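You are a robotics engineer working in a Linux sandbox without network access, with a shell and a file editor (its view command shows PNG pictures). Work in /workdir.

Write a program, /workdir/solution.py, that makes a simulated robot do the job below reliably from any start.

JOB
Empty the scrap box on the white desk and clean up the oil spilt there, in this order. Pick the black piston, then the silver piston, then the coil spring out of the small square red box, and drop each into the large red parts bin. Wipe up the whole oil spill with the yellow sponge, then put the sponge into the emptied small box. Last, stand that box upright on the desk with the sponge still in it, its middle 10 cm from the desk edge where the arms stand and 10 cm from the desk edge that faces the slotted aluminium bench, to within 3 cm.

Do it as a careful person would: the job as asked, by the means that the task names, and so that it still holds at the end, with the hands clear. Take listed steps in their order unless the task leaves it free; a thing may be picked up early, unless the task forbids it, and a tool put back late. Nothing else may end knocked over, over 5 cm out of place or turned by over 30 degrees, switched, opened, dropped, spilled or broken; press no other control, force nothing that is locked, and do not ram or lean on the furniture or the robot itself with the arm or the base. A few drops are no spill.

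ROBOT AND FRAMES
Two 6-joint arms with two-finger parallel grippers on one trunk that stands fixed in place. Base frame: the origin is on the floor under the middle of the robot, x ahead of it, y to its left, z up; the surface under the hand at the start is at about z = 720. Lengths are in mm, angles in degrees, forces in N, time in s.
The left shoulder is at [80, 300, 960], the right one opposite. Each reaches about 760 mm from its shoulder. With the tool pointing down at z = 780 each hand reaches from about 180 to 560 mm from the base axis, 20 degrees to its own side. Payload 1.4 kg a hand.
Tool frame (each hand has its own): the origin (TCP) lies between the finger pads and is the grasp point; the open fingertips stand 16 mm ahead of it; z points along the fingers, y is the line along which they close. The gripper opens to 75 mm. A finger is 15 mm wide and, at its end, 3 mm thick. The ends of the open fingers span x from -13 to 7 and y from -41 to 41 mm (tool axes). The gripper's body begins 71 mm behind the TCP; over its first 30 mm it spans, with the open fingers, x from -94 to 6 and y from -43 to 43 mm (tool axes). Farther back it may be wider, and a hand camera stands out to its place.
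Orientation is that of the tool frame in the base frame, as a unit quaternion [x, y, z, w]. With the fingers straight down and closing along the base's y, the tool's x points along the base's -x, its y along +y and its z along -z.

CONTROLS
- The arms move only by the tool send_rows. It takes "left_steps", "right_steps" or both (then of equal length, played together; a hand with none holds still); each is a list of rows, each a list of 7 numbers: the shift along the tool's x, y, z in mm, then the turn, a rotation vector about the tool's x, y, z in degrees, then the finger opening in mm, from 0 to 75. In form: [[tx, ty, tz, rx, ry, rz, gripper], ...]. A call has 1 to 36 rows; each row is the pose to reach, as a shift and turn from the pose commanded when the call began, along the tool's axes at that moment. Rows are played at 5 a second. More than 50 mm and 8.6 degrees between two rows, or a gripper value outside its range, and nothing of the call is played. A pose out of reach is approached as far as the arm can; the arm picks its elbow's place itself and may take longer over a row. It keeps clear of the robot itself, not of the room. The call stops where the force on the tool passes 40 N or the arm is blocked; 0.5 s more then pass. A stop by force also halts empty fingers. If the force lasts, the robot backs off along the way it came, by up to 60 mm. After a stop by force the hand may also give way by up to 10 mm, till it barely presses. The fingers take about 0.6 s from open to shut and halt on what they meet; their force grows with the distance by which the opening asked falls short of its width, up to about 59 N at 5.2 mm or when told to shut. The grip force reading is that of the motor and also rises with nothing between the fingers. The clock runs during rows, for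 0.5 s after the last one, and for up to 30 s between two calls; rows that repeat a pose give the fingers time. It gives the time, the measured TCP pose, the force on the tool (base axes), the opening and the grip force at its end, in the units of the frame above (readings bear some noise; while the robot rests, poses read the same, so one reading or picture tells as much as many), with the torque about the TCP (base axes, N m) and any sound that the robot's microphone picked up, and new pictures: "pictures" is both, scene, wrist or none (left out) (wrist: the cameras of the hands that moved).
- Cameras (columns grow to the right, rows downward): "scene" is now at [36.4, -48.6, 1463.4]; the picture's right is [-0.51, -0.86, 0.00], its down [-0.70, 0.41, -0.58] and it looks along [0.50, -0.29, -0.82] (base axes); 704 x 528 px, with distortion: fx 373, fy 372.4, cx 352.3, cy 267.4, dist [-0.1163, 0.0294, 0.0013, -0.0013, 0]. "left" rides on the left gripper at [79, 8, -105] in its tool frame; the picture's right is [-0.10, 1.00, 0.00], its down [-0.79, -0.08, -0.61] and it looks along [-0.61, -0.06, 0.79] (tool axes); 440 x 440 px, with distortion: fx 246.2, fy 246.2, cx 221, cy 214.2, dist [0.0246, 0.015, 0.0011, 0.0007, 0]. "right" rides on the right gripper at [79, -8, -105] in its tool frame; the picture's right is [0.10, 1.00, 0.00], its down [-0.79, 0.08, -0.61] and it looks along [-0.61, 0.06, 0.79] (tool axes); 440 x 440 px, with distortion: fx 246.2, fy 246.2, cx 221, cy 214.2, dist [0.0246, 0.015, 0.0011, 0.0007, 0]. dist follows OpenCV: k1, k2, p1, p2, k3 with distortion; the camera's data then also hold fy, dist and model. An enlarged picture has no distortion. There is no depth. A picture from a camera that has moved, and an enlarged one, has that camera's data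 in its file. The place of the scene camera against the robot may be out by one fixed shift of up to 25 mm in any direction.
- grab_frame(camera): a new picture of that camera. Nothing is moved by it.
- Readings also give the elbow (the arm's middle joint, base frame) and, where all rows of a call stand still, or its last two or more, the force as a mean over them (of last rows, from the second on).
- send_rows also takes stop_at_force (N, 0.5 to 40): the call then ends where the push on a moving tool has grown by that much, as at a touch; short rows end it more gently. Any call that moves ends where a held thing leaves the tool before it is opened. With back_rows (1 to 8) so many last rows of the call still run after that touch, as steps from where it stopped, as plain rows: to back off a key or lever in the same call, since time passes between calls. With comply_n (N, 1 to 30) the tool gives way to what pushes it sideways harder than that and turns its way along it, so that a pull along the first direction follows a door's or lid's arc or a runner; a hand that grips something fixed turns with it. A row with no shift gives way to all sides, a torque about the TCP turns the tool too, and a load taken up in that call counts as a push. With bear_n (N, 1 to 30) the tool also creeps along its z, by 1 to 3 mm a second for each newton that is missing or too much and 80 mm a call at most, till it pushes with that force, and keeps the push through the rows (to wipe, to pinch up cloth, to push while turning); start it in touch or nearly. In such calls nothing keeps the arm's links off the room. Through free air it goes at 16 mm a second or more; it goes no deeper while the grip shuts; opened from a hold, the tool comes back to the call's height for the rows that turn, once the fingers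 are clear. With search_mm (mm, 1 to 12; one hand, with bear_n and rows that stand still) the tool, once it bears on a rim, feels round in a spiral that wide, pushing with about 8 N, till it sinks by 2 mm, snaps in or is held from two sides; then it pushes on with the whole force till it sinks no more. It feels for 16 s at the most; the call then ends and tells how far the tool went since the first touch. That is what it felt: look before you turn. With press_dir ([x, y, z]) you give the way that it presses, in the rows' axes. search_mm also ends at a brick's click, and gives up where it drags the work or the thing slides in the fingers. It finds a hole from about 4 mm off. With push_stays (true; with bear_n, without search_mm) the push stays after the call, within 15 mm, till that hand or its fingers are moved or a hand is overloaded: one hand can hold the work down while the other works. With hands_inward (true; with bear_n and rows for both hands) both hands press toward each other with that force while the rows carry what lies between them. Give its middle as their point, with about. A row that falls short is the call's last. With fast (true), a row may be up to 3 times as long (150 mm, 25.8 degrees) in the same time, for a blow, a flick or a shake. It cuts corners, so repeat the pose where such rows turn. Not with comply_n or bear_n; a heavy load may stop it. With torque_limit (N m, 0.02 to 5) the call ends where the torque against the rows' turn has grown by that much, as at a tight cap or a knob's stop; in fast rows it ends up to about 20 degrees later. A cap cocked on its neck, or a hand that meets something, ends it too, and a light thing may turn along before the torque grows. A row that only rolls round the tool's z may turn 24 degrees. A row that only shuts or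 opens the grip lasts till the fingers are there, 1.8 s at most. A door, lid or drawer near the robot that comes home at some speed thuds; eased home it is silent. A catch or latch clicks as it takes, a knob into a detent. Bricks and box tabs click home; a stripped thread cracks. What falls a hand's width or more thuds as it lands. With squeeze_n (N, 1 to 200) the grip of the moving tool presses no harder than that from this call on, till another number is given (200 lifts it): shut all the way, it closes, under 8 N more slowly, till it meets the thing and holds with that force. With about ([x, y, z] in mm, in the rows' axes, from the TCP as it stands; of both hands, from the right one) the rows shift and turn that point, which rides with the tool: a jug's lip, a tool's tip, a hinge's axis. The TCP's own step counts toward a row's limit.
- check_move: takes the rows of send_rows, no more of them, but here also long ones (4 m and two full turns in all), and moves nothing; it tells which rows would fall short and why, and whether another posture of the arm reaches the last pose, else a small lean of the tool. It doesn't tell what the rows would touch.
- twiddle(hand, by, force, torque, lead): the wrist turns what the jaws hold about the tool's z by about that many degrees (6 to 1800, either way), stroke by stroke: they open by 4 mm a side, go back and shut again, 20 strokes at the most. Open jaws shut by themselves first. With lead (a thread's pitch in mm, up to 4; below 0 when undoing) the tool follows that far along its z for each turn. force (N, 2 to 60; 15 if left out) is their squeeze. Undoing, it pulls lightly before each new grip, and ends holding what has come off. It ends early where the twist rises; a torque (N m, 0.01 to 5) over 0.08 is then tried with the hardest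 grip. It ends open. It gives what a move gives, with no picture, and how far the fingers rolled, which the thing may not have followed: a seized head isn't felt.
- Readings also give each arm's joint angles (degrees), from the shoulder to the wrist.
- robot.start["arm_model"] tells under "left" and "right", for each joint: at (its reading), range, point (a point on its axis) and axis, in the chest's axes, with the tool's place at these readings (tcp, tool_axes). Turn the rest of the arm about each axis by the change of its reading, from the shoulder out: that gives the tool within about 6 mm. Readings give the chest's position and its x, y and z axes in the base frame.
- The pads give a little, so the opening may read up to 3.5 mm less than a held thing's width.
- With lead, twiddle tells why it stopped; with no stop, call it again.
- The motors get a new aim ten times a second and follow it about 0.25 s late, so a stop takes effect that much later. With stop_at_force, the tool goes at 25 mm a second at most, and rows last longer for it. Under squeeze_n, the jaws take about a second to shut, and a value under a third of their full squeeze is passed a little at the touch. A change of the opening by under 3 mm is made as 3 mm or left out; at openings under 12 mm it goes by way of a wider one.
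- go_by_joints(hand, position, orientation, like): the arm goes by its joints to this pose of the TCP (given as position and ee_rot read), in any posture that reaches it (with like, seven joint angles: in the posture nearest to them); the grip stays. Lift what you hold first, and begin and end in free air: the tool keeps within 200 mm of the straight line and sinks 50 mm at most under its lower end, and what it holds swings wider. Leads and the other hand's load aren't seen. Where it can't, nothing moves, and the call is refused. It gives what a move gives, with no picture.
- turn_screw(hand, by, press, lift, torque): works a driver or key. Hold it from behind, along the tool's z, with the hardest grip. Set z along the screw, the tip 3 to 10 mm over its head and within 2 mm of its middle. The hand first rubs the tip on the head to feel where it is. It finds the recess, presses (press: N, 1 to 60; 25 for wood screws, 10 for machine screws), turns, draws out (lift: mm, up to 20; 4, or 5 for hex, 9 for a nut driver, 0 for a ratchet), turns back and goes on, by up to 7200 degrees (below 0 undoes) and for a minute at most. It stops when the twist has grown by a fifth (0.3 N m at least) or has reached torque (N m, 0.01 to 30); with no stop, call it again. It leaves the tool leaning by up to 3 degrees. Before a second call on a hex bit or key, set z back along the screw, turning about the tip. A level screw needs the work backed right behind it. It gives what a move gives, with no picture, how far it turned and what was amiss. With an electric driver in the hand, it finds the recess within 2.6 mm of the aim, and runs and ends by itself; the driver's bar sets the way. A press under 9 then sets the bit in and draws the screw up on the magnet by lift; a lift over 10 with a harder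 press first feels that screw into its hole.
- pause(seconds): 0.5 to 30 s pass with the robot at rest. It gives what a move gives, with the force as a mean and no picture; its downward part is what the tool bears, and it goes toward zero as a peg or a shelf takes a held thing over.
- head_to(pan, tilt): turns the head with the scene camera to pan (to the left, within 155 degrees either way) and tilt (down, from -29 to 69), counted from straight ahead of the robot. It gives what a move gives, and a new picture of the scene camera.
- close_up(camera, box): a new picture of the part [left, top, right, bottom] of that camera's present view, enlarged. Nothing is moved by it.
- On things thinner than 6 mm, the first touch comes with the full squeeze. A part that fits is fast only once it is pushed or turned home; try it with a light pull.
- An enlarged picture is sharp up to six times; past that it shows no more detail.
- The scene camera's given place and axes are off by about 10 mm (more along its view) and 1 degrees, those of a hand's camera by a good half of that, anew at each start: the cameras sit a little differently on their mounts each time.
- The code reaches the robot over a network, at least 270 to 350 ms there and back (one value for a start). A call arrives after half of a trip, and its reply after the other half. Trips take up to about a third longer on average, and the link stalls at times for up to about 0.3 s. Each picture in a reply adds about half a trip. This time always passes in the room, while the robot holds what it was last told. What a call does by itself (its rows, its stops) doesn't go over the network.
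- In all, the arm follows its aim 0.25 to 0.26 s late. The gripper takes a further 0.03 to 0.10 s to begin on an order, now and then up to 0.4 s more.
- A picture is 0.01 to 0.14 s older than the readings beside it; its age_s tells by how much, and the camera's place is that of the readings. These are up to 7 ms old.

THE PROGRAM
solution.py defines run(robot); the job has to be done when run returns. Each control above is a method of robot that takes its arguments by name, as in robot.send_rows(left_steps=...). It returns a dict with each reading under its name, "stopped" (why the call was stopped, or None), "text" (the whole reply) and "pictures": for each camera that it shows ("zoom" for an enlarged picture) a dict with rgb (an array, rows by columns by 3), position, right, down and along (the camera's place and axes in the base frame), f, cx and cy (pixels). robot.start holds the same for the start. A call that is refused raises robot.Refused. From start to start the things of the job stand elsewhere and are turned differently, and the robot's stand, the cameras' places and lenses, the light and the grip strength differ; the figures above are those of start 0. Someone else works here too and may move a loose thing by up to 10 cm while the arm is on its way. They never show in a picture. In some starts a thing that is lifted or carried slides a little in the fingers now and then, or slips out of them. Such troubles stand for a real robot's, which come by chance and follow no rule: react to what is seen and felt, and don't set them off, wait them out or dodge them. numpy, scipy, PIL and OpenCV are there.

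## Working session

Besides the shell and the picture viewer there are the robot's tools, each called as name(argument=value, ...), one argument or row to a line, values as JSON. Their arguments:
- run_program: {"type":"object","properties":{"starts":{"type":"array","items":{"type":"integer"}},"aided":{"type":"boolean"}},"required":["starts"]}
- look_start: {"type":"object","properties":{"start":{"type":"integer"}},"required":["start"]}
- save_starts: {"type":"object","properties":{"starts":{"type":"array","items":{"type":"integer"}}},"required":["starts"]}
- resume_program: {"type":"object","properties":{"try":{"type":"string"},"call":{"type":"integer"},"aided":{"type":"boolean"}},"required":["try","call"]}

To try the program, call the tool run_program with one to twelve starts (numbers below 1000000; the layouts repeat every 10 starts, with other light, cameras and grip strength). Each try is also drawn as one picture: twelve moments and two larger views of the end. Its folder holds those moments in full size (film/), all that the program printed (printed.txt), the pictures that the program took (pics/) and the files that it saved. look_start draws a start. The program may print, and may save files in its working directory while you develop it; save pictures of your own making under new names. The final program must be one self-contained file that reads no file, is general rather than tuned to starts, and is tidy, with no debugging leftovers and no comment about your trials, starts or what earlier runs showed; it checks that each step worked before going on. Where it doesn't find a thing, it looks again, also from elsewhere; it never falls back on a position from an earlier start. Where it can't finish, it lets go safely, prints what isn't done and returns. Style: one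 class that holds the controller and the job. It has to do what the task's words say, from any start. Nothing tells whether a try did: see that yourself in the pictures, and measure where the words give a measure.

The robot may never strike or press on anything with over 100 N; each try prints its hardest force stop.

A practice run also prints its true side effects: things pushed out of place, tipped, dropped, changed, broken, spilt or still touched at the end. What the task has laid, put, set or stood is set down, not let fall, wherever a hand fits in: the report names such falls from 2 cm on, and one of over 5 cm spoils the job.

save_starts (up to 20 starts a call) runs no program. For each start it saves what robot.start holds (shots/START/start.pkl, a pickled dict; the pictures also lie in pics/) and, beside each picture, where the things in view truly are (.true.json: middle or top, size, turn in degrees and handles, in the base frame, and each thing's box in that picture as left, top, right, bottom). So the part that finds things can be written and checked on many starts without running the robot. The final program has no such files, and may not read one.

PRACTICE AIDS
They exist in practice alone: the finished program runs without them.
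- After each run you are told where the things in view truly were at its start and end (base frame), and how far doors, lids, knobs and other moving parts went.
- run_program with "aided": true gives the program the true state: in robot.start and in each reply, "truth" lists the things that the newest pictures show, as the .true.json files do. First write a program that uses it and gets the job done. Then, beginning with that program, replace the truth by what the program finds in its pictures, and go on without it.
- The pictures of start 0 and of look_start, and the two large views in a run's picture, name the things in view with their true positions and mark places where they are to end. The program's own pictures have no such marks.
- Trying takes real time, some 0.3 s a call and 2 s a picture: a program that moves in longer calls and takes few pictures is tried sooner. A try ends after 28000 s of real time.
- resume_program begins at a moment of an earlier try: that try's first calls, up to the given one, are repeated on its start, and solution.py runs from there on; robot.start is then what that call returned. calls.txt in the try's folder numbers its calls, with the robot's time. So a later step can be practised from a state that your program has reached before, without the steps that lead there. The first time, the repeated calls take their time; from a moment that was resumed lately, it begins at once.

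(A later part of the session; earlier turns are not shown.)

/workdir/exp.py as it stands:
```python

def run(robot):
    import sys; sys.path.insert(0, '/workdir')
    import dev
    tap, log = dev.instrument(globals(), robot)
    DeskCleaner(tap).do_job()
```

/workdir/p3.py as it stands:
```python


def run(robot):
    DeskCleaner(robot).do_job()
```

```bash
cd /workdir && ls && wc -l p1.py p2.py p3.py exp.py dev.py && cat p1.py
```

```text
__pycache__
dev.py
ed.py
errs.py
exp.py
exp_full.py
lg.sh
mont.py
oilpics.sh
p1.py
p2.py
p3.py
pics
probe.py
runs
shots
solution.py
start0
summ.py
tmp
vis.py
  431 p1.py
  797 p2.py
    4 p3.py
    6 exp.py
   65 dev.py
 1303 total
"""Empty the scrap box into the parts bin, wipe up the oil, pack the sponge into the box and stand it at the desk's corner.

The right arm does the work. The head camera tells where things are on the desk; the hand camera, calibrated on the
fingertips, guides the last centimetres. A hand pose is [x, y, z, yaw, pitch, lean] (all angles 0: fingers down,
closing along y); a thing's place is [x, y, z of its foot, yaw]. Lengths are in mm, angles in degrees.
"""
from functools import partial
from itertools import product
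from types import SimpleNamespace

import cv2
import numpy as np
from scipy import ndimage
from scipy.optimize import least_squares
from scipy.spatial.transform import Rotation

DESK, CLUTTER = 720.0, 22.0                                 # the desk's level, and the height of flat things on it
BOX, BIN, SPONGE = (75, 75, 40), (150, 235, 125), (65, 42, 22)
BOX_FLOOR, BOX_WALL = 4.0, 2.8
# The parts as cylinders along their axis: (from, to, radius).
PARTS = {"black piston": ((0, 5, 10), (5, 22, 4)), "silver piston": ((0, 5, 8), (5, 22, 4)), "coil spring": ((0, 16, 7.5),)}
WORK_AREA = ((180, 980), (-560, 170))                       # the right arm's side of the room, in x and y
HEAD = dict(pan=-20, tilt=57)
PARK = np.array([300, -420, 960, -25, 15, 0.0])             # out of the head camera's way
TIP = np.array([6.0, 1.15, 15.5])                           # the corner of a shut finger that the hand camera sees
PAD = np.array([-1.5, 0, 11.0])                             # where the fingers pinch a small thing
JOINT_LAG = np.array([0.16, 0.55, 0.32, 0.25, 0.22, 0.3])   # friction: how far each joint trails its command
UP = np.array([0, 0, 1.0, 0, 0, 0])


# ---------------------------------------------------------------- geometry

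def turn(rotvec):
    return Rotation.from_rotvec(rotvec, degrees=True).as_matrix()


def rotvec_of(matrix):
    return Rotation.from_matrix(matrix).as_rotvec(degrees=True)


def wrap(angle, period=360):
    return (angle + period / 2) % period - period / 2


def length(v):
    return np.linalg.norm(v, axis=-1)


def unit(v):
    return v / (length(v)[..., None] + 1e-9)


def axes_of(pose):
    angles = np.stack([pose[..., 3], pose[..., 5], 180 - pose[..., 4]], -1)
    return Rotation.from_euler("ZXY", angles, degrees=True).as_matrix()


def pose_of(position, axes):
    yaw, lean, nod = Rotation.from_matrix(axes).as_euler("ZXY", degrees=True)
    return np.r_[position, yaw, wrap(180 - nod), lean]


def poses_at(points, angles, in_tool):
    """The hand poses with these angles that bring a point of the tool to the given points."""
    poses = np.c_[np.zeros((len(angles), 3)), angles]
    poses[:, :3] = points - (axes_of(poses) @ np.asarray(in_tool, float)[..., None])[..., 0]
    return poses


def placed(points, place):
    return np.asarray(points) @ turn([0, 0, place[3]]).T + place[:3]


def local(points, place):
    return (np.asarray(points) - place[:3]) @ turn([0, 0, place[3]])


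def in_work_area(points):
    low, high = np.array(WORK_AREA).T
    return ((points[..., :2] > low) & (points[..., :2] < high)).all(-1)


def corners(size, grow=0.0, radius=4.0):
    """Corner points of an upright block with rounded edges."""
    a = np.radians([0, 45, 90])
    quarter = np.array(size[:2]) / 2 + grow - radius + radius * np.c_[np.cos(a), np.sin(a)]
    return np.array([[x * i, y * j, z] for (x, y), i, j, z in product(quarter, (1, -1), (1, -1), (0, size[2]))])


def walls(size, step, heights, inset=0.0):
    """Points on the four walls of an upright block."""
    a, b = np.array(size[:2]) / 2 - inset
    ring = [(x, s * b) for x in np.linspace(-a, a, int(2 * a / step) + 2) for s in (1, -1)]
    ring += [(s * a, y) for y in np.linspace(-b, b, int(2 * b / step) + 2) for s in (1, -1)]
    return np.array([(x, y, z) for x, y in ring for z in heights])


def part_rings(name, lying, count=2):
    """For each cylinder of a part, rings of points along it. A lying part points along x."""
    cylinders = PARTS[name]
    a = np.radians(np.arange(0, 360, 20))
    rings = np.array([[np.c_[r * np.cos(a), r * np.sin(a), np.full(len(a), z)] for z in np.linspace(z0, z1, count)]
                      for z0, z1, r in cylinders])
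    if lying:
        (_, _, thick), (z0, z1, thin) = cylinders[0], cylinders[-1]
        rings = (rings - [0, 0, z1 / 2]) @ turn([0, 90 + np.degrees(np.arctan2(thick - thin, z1 - z0)), 0]).T
        rings[..., 2] -= rings[..., 2].min()
    return rings


def finger_back(h):
    """The tool x of a finger's slanted edge, h behind its tip."""
    return np.interp(h, [0, 30, 40, 50, 57], [-4, -38, -52, -78, -98])


def finger_thickness(h):
    return np.interp(h, [0, 23, 62], [2.3, 7.5, 29])


def in_tool_axes(points, poses):
    return (points - poses[:, None, :3]) @ axes_of(poses)


def finger_gap(points, poses, opening, shutting=False):
    """For each pose, how far the fingers stay from the points, if need be while they shut."""
    x, y, z = np.moveaxis(in_tool_axes(points, poses), -1, 0)
    h, out = 16 - z, abs(y) - np.reshape(opening, (-1, 1)) / 2
    beyond = [x - 6.5, (finger_back(h) - x) * 0.6, -98 - x, (out - finger_thickness(h)) * 0.95, -h, h - 87]
    return np.max(beyond if shutting else [*beyond, -out], 0).min(1)


def body_gap(points, poses, load=None):
    """For each pose, how far the gripper's body, wrist, camera and load stay from the points and the desk."""
    blocks = [((-98, -45, -101), (7, 45, -71)), ((-85, -40, -260), (-5, 40, -101)),
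              ((-10, -18, -135), (70, 2, -105)), ((62, -30, -145), (112, 14, -92))]
    ends = np.array([c for low, high in blocks for c in product(*zip(low, high))])
    gaps = [(axes_of(poses)[:, 2] @ ends.T).min(1) + poses[:, 2] - DESK - CLUTTER]
    seen = in_tool_axes(points, poses)
    for low, high in blocks + ([] if load is None else [load]):
        gaps.append(np.maximum(low - seen, seen - high).max(-1).min(1))
    return np.min(gaps, 0)


# ---------------------------------------------------------------- pictures

def view_of(picture):
    axes = Rotation.from_matrix(np.array([picture[k] for k in ("right", "down", "along")]).T).as_matrix()
    return SimpleNamespace(rgb=cv2.GaussianBlur(picture["rgb"].astype(np.float32), (0, 0), 0.8), axes=axes, f=picture["f"],
                           eye=np.array(picture["position"], float), centre=np.array([picture["cx"], picture["cy"]]))


def project(view, points):
    seen = (np.asarray(points) - view.eye) @ view.axes
    return view.centre + view.f * seen[..., :2] / np.maximum(seen[..., 2:], 10.0)


def rays(view, pixels):
    xy = (np.asarray(pixels, float) - view.centre) / view.f
    return np.concatenate([xy, np.ones_like(xy[..., :1])], -1) @ view.axes.T


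def on_plane(view, pixels, z):
    way = rays(view, pixels)
    return view.eye + way * (z - view.eye[2]) / np.minimum(way[..., 2:], -1e-3)


def ground(view, z):
    """Where each pixel's ray meets the level z."""
    return on_plane(view, np.moveaxis(np.indices(view.rgb.shape[:2])[::-1], 0, -1), z)


def points_of(view, mask, z, step=4.0):
    """What a mask covers on the level z, as points of a grid."""
    points = on_plane(view, np.argwhere(mask)[:, ::-1], z)
    return np.unique(np.round((points - [0, 0, z]) / step), axis=0) * step + [0, 0, z]


def pixels_per_mm(view, point):
    return view.f / max((point[:3] - view.eye) @ view.axes[:, 2], 50.0)


def sample(image, pixels):
    """The picture's values at a grid of pixels; NaN outside it."""
    pixels = np.clip(pixels, -9, 9999).astype(np.float32)
    return cv2.remap(image.astype(np.float32), pixels, None, cv2.INTER_LINEAR, borderValue=(np.nan,) * 3)


def level_grid(middle, half, step):
    """A level square of points; x grows with the row, y with the column."""
    ticks = np.arange(-round(half / step), round(half / step) + 1) * step
    return np.stack(np.meshgrid(ticks, ticks, [0.0], indexing="ij"), -1)[:, :, 0] + middle[:3]


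def silhouette(view, points):
    mask = np.zeros(view.rgb.shape[:2], np.uint8)
    cv2.fillConvexPoly(mask, cv2.convexHull(project(view, points).round().astype(np.int32)), 1)
    return mask > 0


def white_balance(rgb):
    """The gains that make the bright, plain surfaces of a picture grey."""
    light = rgb.min(-1)
    low, high = np.percentile(light, [70, 90])
    grey = rgb[(light >= low) & (light <= high)].mean(0)
    return grey.mean() / grey


def redness(rgb):
    rest = rgb[..., 1:].max(-1)
    return (rgb[..., 0] - rest) / (rgb[..., 0] + rest + 10)


def yellowness(rgb):
    both = rgb[..., :2].min(-1)
    return (both - rgb[..., 2]) / (both + rgb[..., 2] + 10)


def is_red(rgb):
    return ndimage.binary_opening(redness(rgb) > 0.17)


def is_yellow(rgb):
    return ndimage.binary_opening((yellowness(rgb) > 0.3) & (rgb[..., 0] > 0.85 * rgb[..., 1]), iterations=2)


def is_coloured(rgb):
    return (redness(rgb) > 0.12) | (yellowness(rgb) > 0.2) | (redness(rgb[..., [1, 0, 2]]) > 0.07)


def grown(mask, pixels):
    return ndimage.maximum_filter(mask, 2 * int(pixels) + 1)


def largest(mask):
    labels, count = ndimage.label(mask)
    return labels == 1 + np.argmax(np.bincount(labels.ravel())[1:]) if count else mask


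def outline_points(mask, shade):
    """Sub-pixel points of a mask's outline, where it borders on the bright desk."""
    points, light = [np.zeros((0, 2))], np.percentile(shade, 80)
    steps = np.arange(-4, 4.1, 0.5)
    for contour in cv2.findContours(mask.astype(np.uint8), cv2.RETR_EXTERNAL, cv2.CHAIN_APPROX_NONE)[0]:
        if len(contour) < 40:
            continue
        line = ndimage.gaussian_filter1d(contour[:, 0].astype(float), 2, axis=0, mode="wrap")
        out = unit(np.roll(line, -3, 0) - np.roll(line, 3, 0))[::2, ::-1] * [-1, 1]
        across = sample(shade, line[::2, None] + steps[:, None] * out[:, None])
        inner, outer = across[:, :3].mean(1), across[:, -3:].mean(1)
        clear = np.isfinite(across).all(1) & (outer > inner + 10) & (outer > 0.45 * light)
        inside = ((outer[clear, None] - across[clear]) / (outer - inner)[clear, None]).clip(0, 1)
        points.append(line[::2][clear] + out[clear] * (inside.sum(1) * 0.5 - 4.25)[:, None])
    return np.concatenate(points)


def outside_by(shape, pixels):
    """How far each pixel lies outside the convex hull of the shape's pixels."""
    hull = shape[cv2.convexHull(shape.astype(np.float32), returnPoints=False)[:, 0]]
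    out = unit(np.roll(hull, -1, 0) - hull)[:, ::-1] * [1, -1]
    return (pixels @ out.T - (hull * out).sum(1)).max(1)


def fit_block(view, mask, size, guess=None, rise=0.0):
    """The place of a block on the desk whose outline fits the mask, or None. rise: how unsure the desk's height is."""
    edge = outline_points(mask, view.rgb[..., 2])
    if len(edge) < 25:
        return None
    shape = corners(size)
    middle = on_plane(view, np.argwhere(mask).mean(0)[::-1], DESK + size[2] / 2)
    slack = max(pixels_per_mm(view, middle) * size[0] / 100, 0.8)
    starts = [[*middle[:2], 0, yaw] for yaw in range(0, 90 if size[0] == size[1] else 180, 30)]

    def place_of(fit):
        return fit * [1, 1, rise, 1] + [0, 0, DESK, 0]

    def misfit(fit):
        return np.r_[outside_by(project(view, placed(shape, place_of(fit))), edge) / slack, np.full(25, fit[2] / 5)]

    fits = [least_squares(misfit, start, loss="soft_l1", max_nfev=25).x for start in starts]
    fits += [] if guess is None else [guess * [1, 1, 0, 1]]
    best = min((least_squares(misfit, fit, loss="cauchy", max_nfev=25) for fit in fits), key=lambda fit: fit.cost)
    filled = mask[silhouette(view, placed(shape, place_of(best.x)))]
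    if (abs(best.fun[:len(edge)]) < 2.5).mean() < 0.45 or filled.sum() < 0.25 * filled.size + 1:
        return None
    return place_of(best.x)


def box_edges(eye):
    """Points on the small box's clearly seen edges, each with the edge's way and the way in which the red fades."""
    rows, bead = [], BOX_WALL / 2
    for out in np.array([[1.0, 0, 0], [0, 1, 0], [-1, 0, 0], [0, -1, 0]]):
        along = np.cross([0, 0, 1], out)
        rim = out * (BOX[0] / 2 - bead) + [0, 0, BOX[2] - bead]
        side = unit(np.cross(along, eye - rim))
        wall_seen = eye @ out - BOX[0] / 2 > 0.15 * length(eye)
        lines = [(rim - bead * side, -out), (out * BOX[0] / 2 + [0, 0, 0.3] if wall_seen else rim + bead * side, out)]
        rows += [(point + s * along, along, fade) for point, fade in lines for s in np.linspace(-30, 30, 16)]
    return np.array(rows).transpose(1, 0, 2)


def refine_box(view, place):
    """Snap the box's edges to the picture: its foot's middle, its axes, and the share of the edges that was found."""
    red = view.rgb[..., 0] - view.rgb[..., 1]
    scale, upright = pixels_per_mm(view, place), turn([0, 0, place[3]])
    fit = np.r_[place[:3], 0, 0, 0]

    def pixels(points, fit):
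        return project(view, points @ (turn(fit[3:]) @ upright).T + fit[:3])

    def miss(fit):
        return ((pixels(points, fit) - found) * normal).sum(1) / scale

    def cost(fit):
        off = miss(fit)
        return np.r_[weight * np.sign(off) * np.sqrt(np.log1p((off / 0.4) ** 2)), fit[3:5] / 1.5, (fit[2] - DESK) / 10]

    for reach in (3.0, 2.0, 1.2, 1.2):
        points, along, fade = box_edges((view.eye - fit[:3]) @ turn(fit[3:]) @ upright)
        at = pixels(points, fit)
        normal = unit(pixels(points + along, fit) - at)[:, ::-1] * [1, -1]
        normal *= np.sign(((pixels(points + fade, fit) - at) * normal).sum(1))[:, None]
        steps = np.arange(-reach * scale - 2, reach * scale + 2, 0.25)
        line = at[:, None] + steps[:, None] * normal[:, None]
        fall = np.nan_to_num(sample(red, line - normal[:, None]) - sample(red, line + normal[:, None]))
        peak, height = fall.argmax(1), fall.max(1)
        weight = (height / (0.4 * np.percentile(height, 85) + 1)).clip(0, 1) * (peak > 0) * (peak < len(steps) - 1)
        found = at + steps[peak, None] * normal
        fit = least_squares(cost, fit).x
    return fit[:3], turn(fit[3:]) @ upright, ((abs(miss(fit)) < 0.6) & (weight > 0.3)).mean()


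def find_desk_edge(view, inside, heading):
    """The first long, straight step down in brightness from a point on the desk: (outward normal, offset) or None."""
    grey = np.maximum(redness(view.rgb), yellowness(view.rgb)) < 0.04
    shade = np.where(grey, np.log(view.rgb.mean(-1) + 5), np.nan)
    out, along, angles = np.arange(0, 600.0), np.arange(-90, 90.0, 3), heading + np.arange(-15, 15.1, 0.5)
    steps = []
    for angle in angles:
        grid = placed(np.stack(np.meshgrid(out, along, [0.0], indexing="ij"), -1)[:, :, 0], [*inside[:2], DESK, angle])
        strip = sample(shade, project(view, grid))
        steps.append(np.percentile(np.nan_to_num(strip[:-4] - strip[4:]), 25, axis=1))
    steps = np.array(steps)
    strong = np.flatnonzero(steps.max(0) > 0.04)
    if not len(strong):
        return None
    near = steps[:, strong[0]:strong[0] + 12]
    i, j = np.unravel_index(near.argmax(), near.shape)
    normal = turn([0, 0, angles[i]])[:2, 0]
    return normal, normal @ inside[:2] + out[strong[0] + j] + 2


def without_details(image, size):
    """The picture without its bright details that are under this many pixels wide."""
    shape = cv2.MORPH_ELLIPSE if size < 25 else cv2.MORPH_RECT
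    return cv2.morphologyEx(image.astype(np.float32), cv2.MORPH_OPEN, cv2.getStructuringElement(shape, (int(size) | 1,) * 2))


def darkness(view, size):
    """How much darker each pixel is than its surroundings of this many pixels."""
    shade = -np.log(view.rgb.mean(-1) + 5)
    return shade - without_details(shade, size)


def oil_stains(view, desk):
    """Which of the desk's pixels are tinted by oil, and which are hidden by other things."""
    tint, light = yellowness(view.rgb), view.rgb.mean(-1)
    things = is_coloured(view.rgb) | (light < 0.45 * np.percentile(light[desk], 75))
    hidden = grown(things, 1 + 5 * pixels_per_mm(view, on_plane(view, view.centre, DESK)))
    return ndimage.binary_opening((tint > np.median(tint[desk & ~things]) + 0.025) & desk & ~hidden), hidden


def against_red(view, name, visible, scale):
    """How much each pixel looks like the part, and not like the inside of the red box."""
    red, green = view.rgb[..., 0], view.rgb[..., 1]
    level = np.percentile(red[visible], 75)
    if name == "black piston":
        return (2 - (red - green) / (0.11 * level)).clip(0, 1) * (red < 0.55 * level)
    green = np.where(visible, green, 255)
    if name == "silver piston":
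        pale = without_details(green, 1.8 * scale) - without_details(green, 24 * scale)
        return (2 * pale / level - 0.2).clip(0, 1)
    return (3.5 * (green - without_details(green, 3 * scale)) / level - 0.1).clip(0, 1)


def part_template(view, name, lying, place, half, step):
    """How a part looks from the camera, drawn on the level on which it stands."""
    side = 2 * round(half / step) + 1
    canvas = np.zeros((side, side), np.float32)

    def drawn(points):
        flat = on_plane(view, project(view, placed(points.reshape(-1, 3), place)), place[2]) - place[:3]
        return ((flat[:, 1::-1] / step + side // 2) * 16).round().astype(np.int32)

    if name == "coil spring":
        rings = part_rings(name, lying, 11)[0]
        for i, ring in enumerate(rings * 0.93 + rings.mean((0, 1)) * 0.07):
            cv2.polylines(canvas, [drawn(ring)], True, 1.0 if lying or i > 8 else 0.6, 1, shift=4)
    else:
        mirrors = name == "silver piston" and not lying     # its upright sides take the colour of the ground
        for rings in part_rings(name, lying):
            cv2.fillConvexPoly(canvas, cv2.convexHull(drawn(rings)), 0.35 if mirrors else 1.0, shift=4)
            cv2.fillConvexPoly(canvas, cv2.convexHull(drawn(rings[-1])), 1.0, shift=4)
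    return cv2.GaussianBlur(canvas, (0, 0), 0.5 / step)


def match_part(view, name, stands_out, visible, middle, reach):
    """The part's best match within reach of the middle, in a picture of what stands out from the ground."""
    step, half = 0.5, 36
    grid = level_grid(middle, reach + half, step)
    at = project(view, grid)
    seen = (sample(visible, at) > 0.99).astype(np.float32)
    image = cv2.GaussianBlur(np.nan_to_num(sample(stands_out, at)), (0, 0), 0.8) * seen
    margin = round(half / step)
    grid = grid[margin:-margin, margin:-margin]

    def match(lying, place):
        template = part_template(view, name, lying, place, half, step)
        window = ndimage.binary_fill_holes(ndimage.binary_dilation(template > 0.1, iterations=6)).astype(np.float32)
        both, own, power = (cv2.matchTemplate(a, b, cv2.TM_CCORR)
                            for a, b in ((image, template), (seen, template ** 2), (image ** 2, window)))
        whole = (template ** 2).sum()
        score = both / np.sqrt(np.maximum(own, 0.6 * whole) * (power + 0.01 * whole))
        i, j = np.unravel_index(score.argmax(), score.shape)
        return SimpleNamespace(name=name, lying=lying, place=np.r_[grid[i, j], place[3]], score=score[i, j],
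                               strength=both[i, j] / max(own[i, j], 0.6 * whole))

    upright = match(False, match(False, np.r_[middle[:3], 0]).place)
    yaws = range(0, 180 if name == "coil spring" else 360, 20)
    lying = max((match(True, np.r_[middle[:3], yaw]) for yaw in yaws), key=lambda part: part.score)
    lying = max((match(True, lying.place + [0, 0, 0, d]) for d in (-10, -5, 0, 5, 10)), key=lambda part: part.score)
    return lying if lying.score > upright.score + 0.03 else upright
```

```bash
cd /workdir && sed -n 1,520p p2.py
```

```text
# ---------------------------------------------------------------- the controller and the job

class DeskCleaner:
    def __init__(self, robot):
        self.robot = robot
        start = robot.start
        model = start["arm_model"]["right"]
        chest, chest_axes = np.array(start["chest position"]), np.array(start["chest axes"])
        used = np.any(model["axis"], axis=1)
        limits = np.array(model["range"])[used] + [5, -5]
        limits[2, 0] = 36                                   # keep the elbow well bent
        self.arm = SimpleNamespace(at=np.array(model["at"])[used], limits=limits, used=used,
                                   pivots=np.array(model["point"])[used] @ chest_axes + chest,
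                                   hinges=unit(np.array(model["axis"])[used] @ chest_axes),
                                   tcp=np.array(model["tcp"]) @ chest_axes + chest,
                                   axes=(np.array(model["tool_axes"]) @ chest_axes).T)
        self.slant, self.rise = np.eye(3), np.zeros(3)      # the true hand pose against its reading
        self.lag = None                                     # how far each joint's command is ahead of it, if known
        self.take_readings(start)
        self.opening = min(self.width, 75.0)
        camera = view_of(start["pictures"]["right"])
        self.gains = {"right": white_balance(camera.rgb)}
        camera.eye, camera.axes = (camera.eye - self.position) @ self.axes, self.axes.T @ camera.axes
        self.hand_camera, self.camera_mount = camera, camera.eye
        self.head_camera, self.head_shift = None, np.zeros(3)
        self.box = self.bin = self.sponge = self.edges = self.goal = None
        self.first_overview = self.last_overview = None
        self.spill = self.oil = np.zeros((0, 3))            # where oil was at first, and where it still is
        self.held, self.hold = None, None                   # what the hand holds, and how
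        self.parts = list(PARTS)                            # those that are not yet in the bin

    # ------------------------------------------------------------ arm

    def take_readings(self, reply):
        self.position = np.array(reply["right_position"], float)
        self.axes = Rotation.from_quat(reply["right_ee_rot"]).as_matrix()
        self.joints = np.array(reply["right_joint angles"])[self.arm.used]
        self.width, self.grip = reply["right_grip_width"], reply["right_grip_force"]

    @property
    def pose(self):
        return pose_of(self.position + self.rise, self.slant @ self.axes)

    def bearing(self, point):
        x, y = point[:2] - self.arm.pivots[0, :2]
        return np.degrees(np.arctan2(y, x))

    def kinematics(self, joints):
        """The tool's position, axes and Jacobian for each set of joint angles."""
        spin, shift = np.tile(np.eye(3), (len(joints), 1, 1)), np.zeros((len(joints), 3))
        pivots, hinges = [], []
        for pivot, hinge, angle in zip(self.arm.pivots, self.arm.hinges, (joints - self.arm.at).T):
            pivots.append(spin @ pivot + shift)
            hinges.append(spin @ hinge)
            spin = spin @ turn(angle[:, None] * hinge)
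            shift = pivots[-1] - spin @ pivot
        tcp = spin @ self.arm.tcp + shift
        columns = [np.c_[np.radians(np.cross(hinge, tcp - pivot)), hinge] for pivot, hinge in zip(pivots, hinges)]
        return tcp, spin @ self.arm.axes, np.stack(columns, -1)

    def solve(self, poses):
        """Joint angles and Jacobians for the poses, and which poses are within reach."""
        position, axes = poses[:, :3] - self.rise, self.slant.T @ axes_of(poses)
        joints, weight = np.tile(self.arm.at, (len(poses), 1)), np.array([1, 1, 1, 4, 4, 4.0])
        for _ in range(16):
            tcp, tool, jacobian = self.kinematics(joints)
            error = np.c_[position - tcp, rotvec_of(axes @ tool.transpose(0, 2, 1))] * weight
            pull = jacobian.transpose(0, 2, 1) * weight
            step = np.linalg.solve(pull @ pull.transpose(0, 2, 1) + 0.02 * np.eye(6), pull @ error[..., None])[..., 0]
            step *= 20 / np.maximum(abs(step).max(1, keepdims=True), 20)
            joints = np.clip(joints + step, *self.arm.limits.T)
        return joints, jacobian, length(error) < 1

    def best(self, poses, merit, lift=0.0):
        """The index of the pose with the most merit that is within reach, also when lifted; None if there is none."""
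        order = np.argsort(-merit)[:np.isfinite(merit).sum()]
        for chunk in np.split(order, range(150, len(order), 150)) if len(order) else []:
            fine = self.solve(poses[chunk])[2] & self.solve(poses[chunk] + lift * UP)[2]
            if fine.any():
                return chunk[fine.argmax()]
        return None

    def room(self, poses, opening, touching=None):
        """For each pose, the hand's distance from the things on the desk. The fingers may touch the named one."""
        gaps = [np.full(len(poses), 100.0)]
        for name, place, size, spare in (("bin", self.bin, BIN, 12), ("box", self.box, BOX, 0), ("sponge", self.sponge, SPONGE, 0)):
            if place is not None and name != self.held:
                points = placed(walls(size, size[0] / 10, np.linspace(size[2], 15, size[2] // 35 + 1)), place)
                gaps.append(body_gap(points, poses, self.hold.block if self.held and name != touching else None) - spare)
                if name != touching:
                    gaps.append(finger_gap(points, poses, opening) - spare)
        return np.min(gaps, 0)

    def send(self, rows, **options):
        reply = self.robot.send_rows(right_steps=[[*map(float, row), float(self.opening)] for row in rows], **options)
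        self.take_readings(reply)
        if reply["stopped"]:
            self.lag = None
        return not reply["stopped"]

    def move(self, *poses, speed=150.0):
        """Go through the poses, leading each joint by its friction lag. False if the arm was stopped."""
        path = np.array([self.pose, *poses])
        legs = np.diff(path, axis=0)
        times = np.r_[0, np.cumsum(np.maximum(length(legs[:, :3]) / speed, abs(legs[:, 3:]).sum(1) / 27) + 1e-3)]
        share = np.r_[np.linspace(0, 1, int(times[-1] * 5) + 6), 1, 1]
        steps = np.array([np.interp(times[-1] * share ** 2 * (3 - 2 * share), times, column) for column in path.T]).T
        for first in range(1, len(steps), 36):
            part = np.vstack([self.pose, steps[first:first + 36]])
            joints, jacobian, _ = self.solve(part)
            lags = [np.zeros(6) if self.lag is None else self.lag]
            for change in np.diff(joints, axis=0):
                lags.append(np.clip(lags[-1] + 10 * change, -JOINT_LAG, JOINT_LAG))
            lead = (jacobian @ np.array(lags)[..., None])[..., 0]
            position, axes = part[:, :3] - self.rise + lead[:, :3], turn(lead[:, 3:]) @ self.slant.T @ axes_of(part)
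            if not self.send(np.c_[(position - position[0]) @ axes[0], rotvec_of(axes[0].T @ axes)][1:]):
                return False
            behind = np.r_[position[-1] - self.position, rotvec_of(axes[-1] @ self.axes.T)]
            miss = np.linalg.solve(jacobian[-1], behind) - lags[-1]
            sag = miss if self.lag is None else np.clip(miss, -JOINT_LAG, JOINT_LAG) / 2
            self.lag = lags[-1] + miss - sag
        return True

    def settle(self, pose, speed=60.0, within=(3, 1.5, 4)):
        """Get to a nearby pose, to within these distances along the tool's axes. False if the hand is held up."""
        for _ in range(3):
            off = self.pose - pose
            if (abs(off[:3] @ axes_of(pose)) < within).all() and length(off[3:]) < 2:
                break
            if not self.move(pose, speed=speed) or length((self.pose - pose)[:3]) > 10:
                return False
        return length((self.pose - pose)[:3]) < 7

    def travel(self, goal):
        """Go to a pose by the shortest way that keeps clear of the things on the desk."""
        if self.lag is None:
            self.lift(15)
        start, routes = self.pose, []
        for lift, back in product((None, 0, 30, 60, 100, 150), (0, 50, 100)):
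            ends = np.array([start, goal])
            if lift is not None:
                top = ends[:, 2].max() + lift
                ends[:, :2] -= unit(ends[:, :2] - self.arm.pivots[0, :2]) * np.minimum(back, top - ends[:, 2:3])
                ends[:, 3:] += (ends[::-1, 3:] - ends[:, 3:]) * np.minimum((top - ends[:, 2:3]) / 250, 0.5)
                ends[:, 2] = top
            route = np.array([start, *ends, goal])
            along = np.concatenate([np.linspace(a, b, 14) for a, b in zip(route, route[1:])])
            room = self.room(along, self.width)
            cramped = max(min(room[0] - 1, room[-1] - 1, 15) - room.min(), 0)
            cost = length(np.diff(route[:, :3], axis=0)).sum() + 100 * cramped + 40 * (~self.solve(along)[2]).sum()
            routes.append((cost, route))
        return self.move(*min(routes, key=lambda r: r[0])[1][1:], speed=110.0 if self.held else 150.0)

    def lift(self, height):
        goal = self.pose + height * UP
        for _ in range(3):
            if self.pose[2] < goal[2] - 5:
                self.move(goal, speed=70.0)

    def park(self):
        """Take the arm out of the head camera's way. What it holds stays low over the bare desk."""
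        pose = self.plan_set_down(self.free_spots(), PARK[:2] + [80, -60]) + 25 * UP if self.holds() else PARK
        if length(self.pose - pose) > 20:
            self.travel(pose)

    # ------------------------------------------------------------ holding things

    def set_fingers(self, opening, squeeze=25):
        self.opening = opening
        for _ in range(3):
            if self.send(np.zeros((2, 6)), squeeze_n=squeeze):
                break

    def take_hold(self, name, place, shape):
        """Close the fingers on the thing at this place and note how it sits in the hand."""
        inside = in_tool_axes(np.vstack([place[:3], placed(shape, place)]), self.pose[None])[0]
        self.hold = SimpleNamespace(foot=inside[0], block=(inside.min(0), inside.max(0)), tilt=self.pose[4:], opening=self.opening)
        self.set_fingers(18.0 if name == "sponge" else 0.0, squeeze=200 if name in ("sponge", "box") else 25)
        self.held = name
        return self.holds()

    def holds(self):
        """Whether the fingers still have what they took."""
        there = {"sponge": self.grip > 2, "box": 0.6 < self.width < 15}.get(self.held, 3 < self.width < 26)
        if self.held and not there:
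            self.let_go()
        return self.held is not None

    def let_go(self, opening=None):
        self.held = None
        self.set_fingers(opening or self.hold.opening)

    def poses_over(self, points, yaws):
        """Hand poses that stand the held thing on the points."""
        return poses_at(points, np.c_[yaws, np.tile(self.hold.tilt, (len(yaws), 1))], self.hold.foot)

    def plan_set_down(self, spots, near):
        """A pose that stands the held thing on one of the desk's spots, as near to a point as there is room."""
        spots = spots[np.argsort(length(spots - near))[:40]]
        options = np.array([[*spot, DESK, self.bearing(spot) + yaw] for spot in spots for yaw in range(-90, 91, 15)])
        poses = self.poses_over(options[:, :3], options[:, 3])
        merit = (10 * np.minimum(self.room(poses, self.hold.opening), 15) - length(options[:, :2] - near)
                 - 0.2 * abs(poses[:, 3] - self.pose[3]))
        choice = self.best(poses, merit, lift=50)
        if choice is None:
            raise RuntimeError(f"there is no place within reach for the {self.held}")
        return poses[choice]

    def set_down(self, spots):
        """Stand the held thing on the nearest of these spots of the desk."""
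        pose = self.plan_set_down(spots, self.pose[:2])
        for _ in range(3):
            arrived = self.travel(pose + 18 * UP)
            if not self.holds():
                break
            if arrived:
                self.move(pose - 4 * UP, speed=30.0)
                self.let_go()
                break
        self.lift(50)

    # ------------------------------------------------------------ cameras

    def close_up(self, camera, wide, points):
        """An enlarged picture, white-balanced, of the part of a camera's view that holds the points."""
        size = np.array(wide.rgb.shape[1::-1])
        pixels = project(wide, points).clip(0, size)
        span = size * np.clip((np.ptp(pixels, axis=0) / size).max(), 1 / 7, 0.95)
        low = np.clip((pixels.min(0) + pixels.max(0) - span) / 2, 0, size - span)
        view = view_of(self.robot.close_up(camera=camera, box=[int(v) for v in (*low, *(low + span))])["pictures"]["zoom"])
        view.rgb *= self.gains.setdefault(camera, white_balance(view.rgb))
        return view

    def head_view(self, points):
        view = self.close_up("scene", self.head_camera, np.asarray(points) - self.head_shift)
        view.eye += self.head_shift
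        return view

    def on_hand(self, view):
        """The view, placed where the hand camera is now."""
        axes = axes_of(self.pose)
        return SimpleNamespace(**{**vars(view), "eye": self.pose[:3] + axes @ self.hand_camera.eye, "axes": axes @ self.hand_camera.axes})

    def hand_view(self, points):
        view = self.close_up("right", self.on_hand(self.hand_camera), points)
        self.axes = view.axes @ self.hand_camera.axes.T     # the picture's readings are newer than the last move's
        self.position = view.eye - self.axes @ self.camera_mount
        return self.on_hand(view)

    def from_tool(self, points):
        return np.asarray(points) @ axes_of(self.pose).T + self.pose[:3]

    def finger_mask(self, view):
        mask = np.zeros(view.rgb.shape[:2], bool)
        for side, heights in product((1, -1), ((-1, 23), (23, 62))):
            points = [[x, side * (self.width / 2 + y), 16 - h] for h in heights
                      for x in (7.5, finger_back(h)) for y in (-1, finger_thickness(h) + 1.5)]
            mask |= silhouette(view, self.from_tool(points))
        return mask

    def fingertip_pixel(self, view, tip):
        """The pixel of the fingertip that should lie at this point of the tool, or None."""
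        expected = project(view, self.from_tool(tip))
        ahead = project(view, self.from_tool(tip - self.hand_camera.axes[:, 1] * [1, 0, 1])) - expected
        scale, light = length(ahead), view.rgb.max(-1)
        pixels = np.moveaxis(np.indices(light.shape)[::-1], 0, -1)
        near = length(pixels - expected) < 32 * scale
        finger = pixels[largest(near & (light < np.percentile(light[near], [2, 60]).mean()) & (redness(view.rgb) < 0.15))]
        if len(finger) < 20 * scale ** 2:
            return None
        out = finger @ unit(ahead)
        end = np.sort(out)[-3:].mean()
        middle = finger[out > end - 1.5 * scale].mean(0)
        return middle + unit(ahead) * (end - middle @ unit(ahead))

    def calibrate_hand_camera(self):
        """Find where the camera sits on the hand from the fingertips, seen against the bare desk."""
        self.set_fingers(75.0)
        poses = np.array([[*spot, DESK + 100, self.bearing(spot) / 2, 0, 0]
                          for spot in self.goal + np.array([[-40, -70], [-40, -35], [0, -50], [-60, -280]])])
        for pose in poses[self.room(poses, 75) > 10]:
            self.travel(pose)
            tips = np.array([(TIP + [0, self.width / 2, 0]) * [1, side, 1] for side in (1, -1)])
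            view = self.hand_view(self.from_tool(tips * [1, 1.8, 1]))
            pixels = [self.fingertip_pixel(view, tip) for tip in tips]
            if any(pixel is None for pixel in pixels):
                continue
            across = [np.eye(3) - np.outer(way, way) for way in unit(rays(view, pixels)) @ axes_of(self.pose)]
            eye = np.linalg.solve(sum(across), sum(a @ tip for a, tip in zip(across, tips)))
            if length(across[0] @ (tips[0] - eye)) < 1.5 and length(eye - self.hand_camera.eye) < 40:
                self.hand_camera.eye = eye
                return
        raise RuntimeError("the hand camera doesn't show the fingertips clearly")

    # ------------------------------------------------------------ finding things

    def overview(self):
        """A head picture of the work area, and the pixels that show this area."""
        view = self.head_view([[x, y, DESK] + self.head_shift for x, y in product(*WORK_AREA)])
        return view, in_work_area(ground(view, DESK + 60))

    def survey(self):
        """With the arm out of the way, find the bin, the box and the sponge."""
        for nod in (0, 0, 4):
            self.park()
            if self.head_camera is None or nod:
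                self.head_camera = view_of(self.robot.head_to(pan=HEAD["pan"], tilt=HEAD["tilt"] + nod)["pictures"]["scene"])
            view, area = self.overview()
            red = is_red(view.rgb) & area
            found_bin = fit_block(view, largest(red), BIN)
            if found_bin is None:
                continue
            box = fit_block(view, largest(red & ~silhouette(view, placed(corners(BIN, 6), found_bin))), BOX)
            if box is None:
                continue
            self.bin, self.box, self.last_overview = found_bin, box, view
            loose = self.held != "sponge" and not self.sponge_in_box(view)
            self.sponge = fit_block(view, largest(is_yellow(view.rgb) & area), SPONGE) if loose else None
            return view
        raise RuntimeError("the parts bin and the small box are not both in sight")

    def find_goal(self, view):
        """Find the point 10 cm from the desk's near edge and from its left edge, which faces the aluminium bench."""
        for inside in (self.box, self.sponge, self.bin - [170, 0, 0, 0]):
            near = inside is not None and find_desk_edge(view, inside, 180)
            left = near and find_desk_edge(view, inside[:2] + near[0] * (near[1] - near[0] @ inside[:2] - 110), 90)
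            if left and abs(near[0] @ left[0]) < 0.06:
                self.edges = np.array([near[0], left[0]])
                self.goal = np.linalg.solve(self.edges, [near[1] - 100, left[1] - 100])
                return
        raise RuntimeError("the desk's edges are not in sight")

    def on_desk(self, points, margin):
        return ((points[..., :2] - self.goal) @ self.edges.T < 100 - margin).all(-1)

    def free_spots(self):
        """Points well away from the oil that have bare desk all around them."""
        grid = level_grid(np.r_[self.goal, DESK], 560, 5)
        rgb = np.nan_to_num(sample(self.last_overview.rgb, project(self.last_overview, grid)))
        desk, light = self.on_desk(grid, 0), rgb.mean(-1)
        if self.first_overview is not None:                 # the arm may hide what was bare at first
            first = np.nan_to_num(sample(self.first_overview.rgb, project(self.first_overview, grid)))
            light = np.maximum(light, first.mean(-1))
        bare = desk & ~is_coloured(rgb) & (light > 0.55 * np.percentile(light[desk], 90))
        room, spots = 5 * ndimage.distance_transform_edt(bare)[::4, ::4].ravel(), grid[::4, ::4, :2].reshape(-1, 2)
        room = np.minimum(room, length(spots[:, None] - self.spill[::5, :2]).min(1, initial=999) - 60)
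        return spots[room >= min(room.max() - 10, 80)]

    def locate_box(self, view):
        """The box near where it was last seen: its foot's middle and its axes, or None."""
        red = is_red(view.rgb)
        red &= ~silhouette(view, placed(corners(BIN, 10), self.bin)) | silhouette(view, placed(corners(BOX, 3), self.box))
        red &= silhouette(view, placed(corners(BOX, 45), self.box))
        place = fit_block(view, red, BOX, guess=self.box, rise=8.0)
        if place is None:
            return None
        place[3] = self.box[3] + wrap(place[3] - self.box[3], 90)
        foot, axes, share = refine_box(view, place)
        return (foot, axes) if share > 0.35 and axes[2, 2] > 0.98 else None

    def see_box(self):
        """Measure the box with the hand camera. As it stands level, it also tells the hand's true height and tilt."""
        view = self.hand_view(placed(corners(BOX, 14), self.box))
        found = self.locate_box(view)
        if found is None or abs(self.rise[2] + DESK - found[0][2]) > 30:
            return None
        foot, axes = found
        level = turn(np.degrees(np.cross(axes[:, 2], [0, 0, 1])))
        foot = self.pose[:3] + level @ (foot - self.pose[:3])
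        self.slant, self.rise = level @ self.slant, self.rise + [0, 0, DESK - foot[2]]
        self.box = np.r_[foot[:2], DESK, self.box[3] + wrap(rotvec_of(level @ axes)[2] - self.box[3])]
        return self.on_hand(view)

    def look_at(self, point, half, side=0):
        """Bring the hand camera steeply over a place of this half-width, from the given side if the arm can."""
        options = np.array(list(product(range(-90, 91, 15), (0, 8, 16, 24, 32), (185, 215, 260))), float)
        angles = np.c_[self.bearing(point) + options[:, 0], options[:, 1], np.zeros(len(options))]
        back = half + (options[:, 2] - 35) * np.tan(np.radians(options[:, 1]))
        way = np.radians(angles[:, 0])
        eyes = np.c_[point[0] - back * np.cos(way), point[1] - back * np.sin(way), DESK + options[:, 2]]
        poses = poses_at(eyes, angles, self.hand_camera.eye)
        merit = 10 * np.minimum(self.room(poses, self.width), 18) - back - options[:, 2] / 2 - 0.5 * abs(options[:, 0] - side)
        choice = self.best(poses, merit)
        if choice is None:
            raise RuntimeError("a thing of the job lies out of reach")
        self.travel(poses[choice])

    def look_into_box(self, side=0):
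        """A hand picture of the box from above. If the box has gone from its place, the head looks for it."""
        for attempt in range(4):
            self.look_at(self.box, 58, side + (0, 0, 60, -60)[attempt])
            for _ in range(3):
                before, view = self.box, self.see_box()
                if view is None:
                    break
                if length((self.box - before)[:2]) < 10:
                    return view
            self.survey()
        raise RuntimeError("the hand camera doesn't find the small box")

    def align_head_camera(self):
        """Shift the head camera's place so that it sees the box where the hand does."""
        for _ in range(3):
            found = self.locate_box(self.head_view(placed(corners(BOX, 35), self.box)))
            self.look_into_box()
            by_hand = self.box
            self.park()
            again = self.locate_box(self.head_view(placed(corners(BOX, 55), self.box)))
            if found and again and length((found[0] - again[0])[:2]) < 10:
                self.head_shift = self.head_shift + by_hand[:3] - (found[0] + again[0]) / 2
                return
            self.survey()
        raise RuntimeError("head and hand cameras don't agree on the small box")

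    def bin_stays(self):
        """Whether the bin is still where it was last seen. The arm may hide part of it."""
        view, area = self.overview()
        known = silhouette(view, placed(corners(BIN, 14), self.bin)) | silhouette(view, placed(corners(BOX, 25), self.box))
        stray = largest(is_red(view.rgb) & area & ~known)
        return stray.sum() < 1200 * pixels_per_mm(view, self.bin) ** 2

    def home_in(self, pose, anchor, sight, offsets):
        """Come down toward a pose that is planned around a thing's place, sighting the thing at each offset from it.

        Returns the pose as corrected, or None if the thing has gone from its place or the hand was held up."""
        inside, yaw = local(pose[:3], anchor), pose[3] - anchor[3]
        if not self.travel(pose + offsets[0]):
            return None
        for offset in offsets:
            for _ in range(3):
                place = sight() if self.settle(pose + offset) else None
                if place is None or length((place - anchor)[:2]) > 20 or abs(place[3] - anchor[3]) > 12:
                    return None
                before, pose = pose, np.r_[placed(inside, place), place[3] + yaw, pose[4:]]
                if length((pose - before)[:2]) < 4:
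                    break
            self.settle(pose + offset)
        return pose

    def sight_box(self):
        return None if self.see_box() is None else self.box

    def rim(self):
        return placed(walls(BOX, 3, [BOX[2] - BOX_WALL / 2, BOX[2] / 2], BOX_WALL / 2), self.box)

    def leave_box(self):
        """Draw the fingers out over the box's rim. If the box comes along, set it back and free the fingers."""
        for _ in range(3):
            low, known = self.pose, (self.rise, self.slant, self.box)
            self.lift(17)
            if self.see_box() is None or self.rise[2] > known[0][2] - 9:
                break
            self.rise, self.slant, self.box = known
            self.move(low, speed=30.0)
            self.let_go(None if self.held else max(self.width - 5, 8))
        self.lift(DESK + BOX[2] + 45 - self.pose[2])

    # ------------------------------------------------------------ the parts

    def parts_in_box(self, view):
        inner = BOX[0] - 2 * BOX_WALL - 2.5
        visible = silhouette(view, placed(corners((inner, inner, 0)) + [0, 0, BOX[2] - 1], self.box)) & ~self.finger_mask(view)
        scale, found = pixels_per_mm(view, self.box), {}
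        for name in self.parts:
            part = match_part(view, name, against_red(view, name, visible, scale), visible, self.box[:3] + [0, 0, BOX_FLOOR], 40)
            if part.score > (0.55 if name == "coil spring" else 0.72) and part.strength > 0.45:
                found[name] = part
                shape = silhouette(view, placed(part_rings(name, part.lying).reshape(-1, 3), part.place))
                visible &= ~ndimage.binary_dilation(shape, iterations=int(scale) + 1)
        return found

    def plan_pinch(self, part, others):
        """The hand pose and opening that leave the fingers the most room around a part."""
        cylinders, rings = PARTS[part.name], part_rings(part.name, part.lying)
        if part.lying:
            across = part.place[3] + np.array([-10, 0, 10, 170, 180, 190])
            holds = [(ring.mean((0, 1)), 2 * radius, across) for ring, (_, _, radius) in zip(rings, cylinders)]
            holds.append(((rings[0, 0].mean(0) + rings[-1, -1].mean(0)) / 2, cylinders[-1][1] + 2, across + 90))
        else:
            holds = [([0, 0, cylinders[-1][1] - 6.5], 2 * cylinders[-1][2], self.bearing(part.place) + np.arange(-105, 106, 7.5))]
        jaws = ((6, 0, 0), (8, 0, 0), (10, 0, 0), (13, 0, 0), (8, 0, 1.5), (8, 0, -1.5), (10, 4, 0), (10, -3, 0))
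        options = np.array([[*placed(point, part.place), wrap(yaw), pitch, lean, width + spare, *aside, 0]
                            for point, width, yaws in holds for yaw, pitch, lean, (spare, *aside) in
                            product(yaws, (0, 8, 16, 24, 32), (-21, -14, -7, 0, 7, 14, 21), jaws)])
        openings = options[:, 6]
        poses = poses_at(options[:, :3], options[:, 3:6], PAD + options[:, 7:])
        axes = axes_of(poses)
        lowest = poses[:, 2] + axes[:, 2] @ [6.5, 0, 16] - abs(axes[:, 2, 1]) * (openings / 2 + 2)
        raised = np.maximum(part.place[2] + 1 - lowest, 0)
        poses += raised[:, None] * UP
        points = [placed(part_rings(p.name, p.lying, 4)[:, :, ::2].reshape(-1, 3), p.place) for p in [part, *others]]
        gap = np.min([finger_gap(points[0], poses, openings), finger_gap(self.rim(), poses, openings, True) - BOX_WALL / 2,
                      *(finger_gap(other, poses, openings, True) for other in points[1:])], 0)
        merit = (np.minimum(gap, 6) - 0.1 * abs(poses[:, 5]) - 0.03 * poses[:, 4] - 0.7 * raised - 0.35 * abs(options[:, 7])
                 - 0.008 * abs(poses[:, 3] - self.bearing(part.place)))
        good = np.argsort(-merit)[:1500]
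        poses, openings = poses[good], openings[good]
        choice = self.best(poses, merit[good] + np.minimum(self.room(poses, openings, touching="box"), 8), lift=55)
        if choice is None:
            raise RuntimeError(f"the {part.name} lies out of reach")
        return poses[choice], openings[choice]

    def stray_spots(self, view):
        """Points of the desk at which a small thing lies that wasn't there at first."""
        scale = pixels_per_mm(view, self.box)
        level = ground(view, DESK)
        before = sample(darkness(self.first_overview, 40 * scale), project(self.first_overview, level))
        new = darkness(view, 40 * scale) - grown(np.nan_to_num(before, nan=9), 1)
        hand = silhouette(view, self.from_tool(list(product((-115, 130), (-75, 75), (-280, 30)))))
        things = silhouette(view, placed(corners(BIN), self.bin)) | silhouette(view, placed(corners(BOX), self.box))
        area = self.on_desk(level, 0) & in_work_area(level) & ~hand & ~things & ~grown(is_coloured(view.rgb), 2)
        labels, count = ndimage.label(ndimage.binary_closing((new > 0.12) & area))
        index = np.arange(1, count + 1)
        sizes = ndimage.sum(labels > 0, labels, index) / scale ** 2
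        order = np.argsort(-ndimage.sum(new, labels, index))
        middles = [np.argwhere(labels == index[i]).mean(0)[::-1] for i in order if 60 < sizes[i] < 1500]
        return [np.r_[on_plane(view, middle, DESK + 8)[:2], DESK] for middle in middles[:3]]
```

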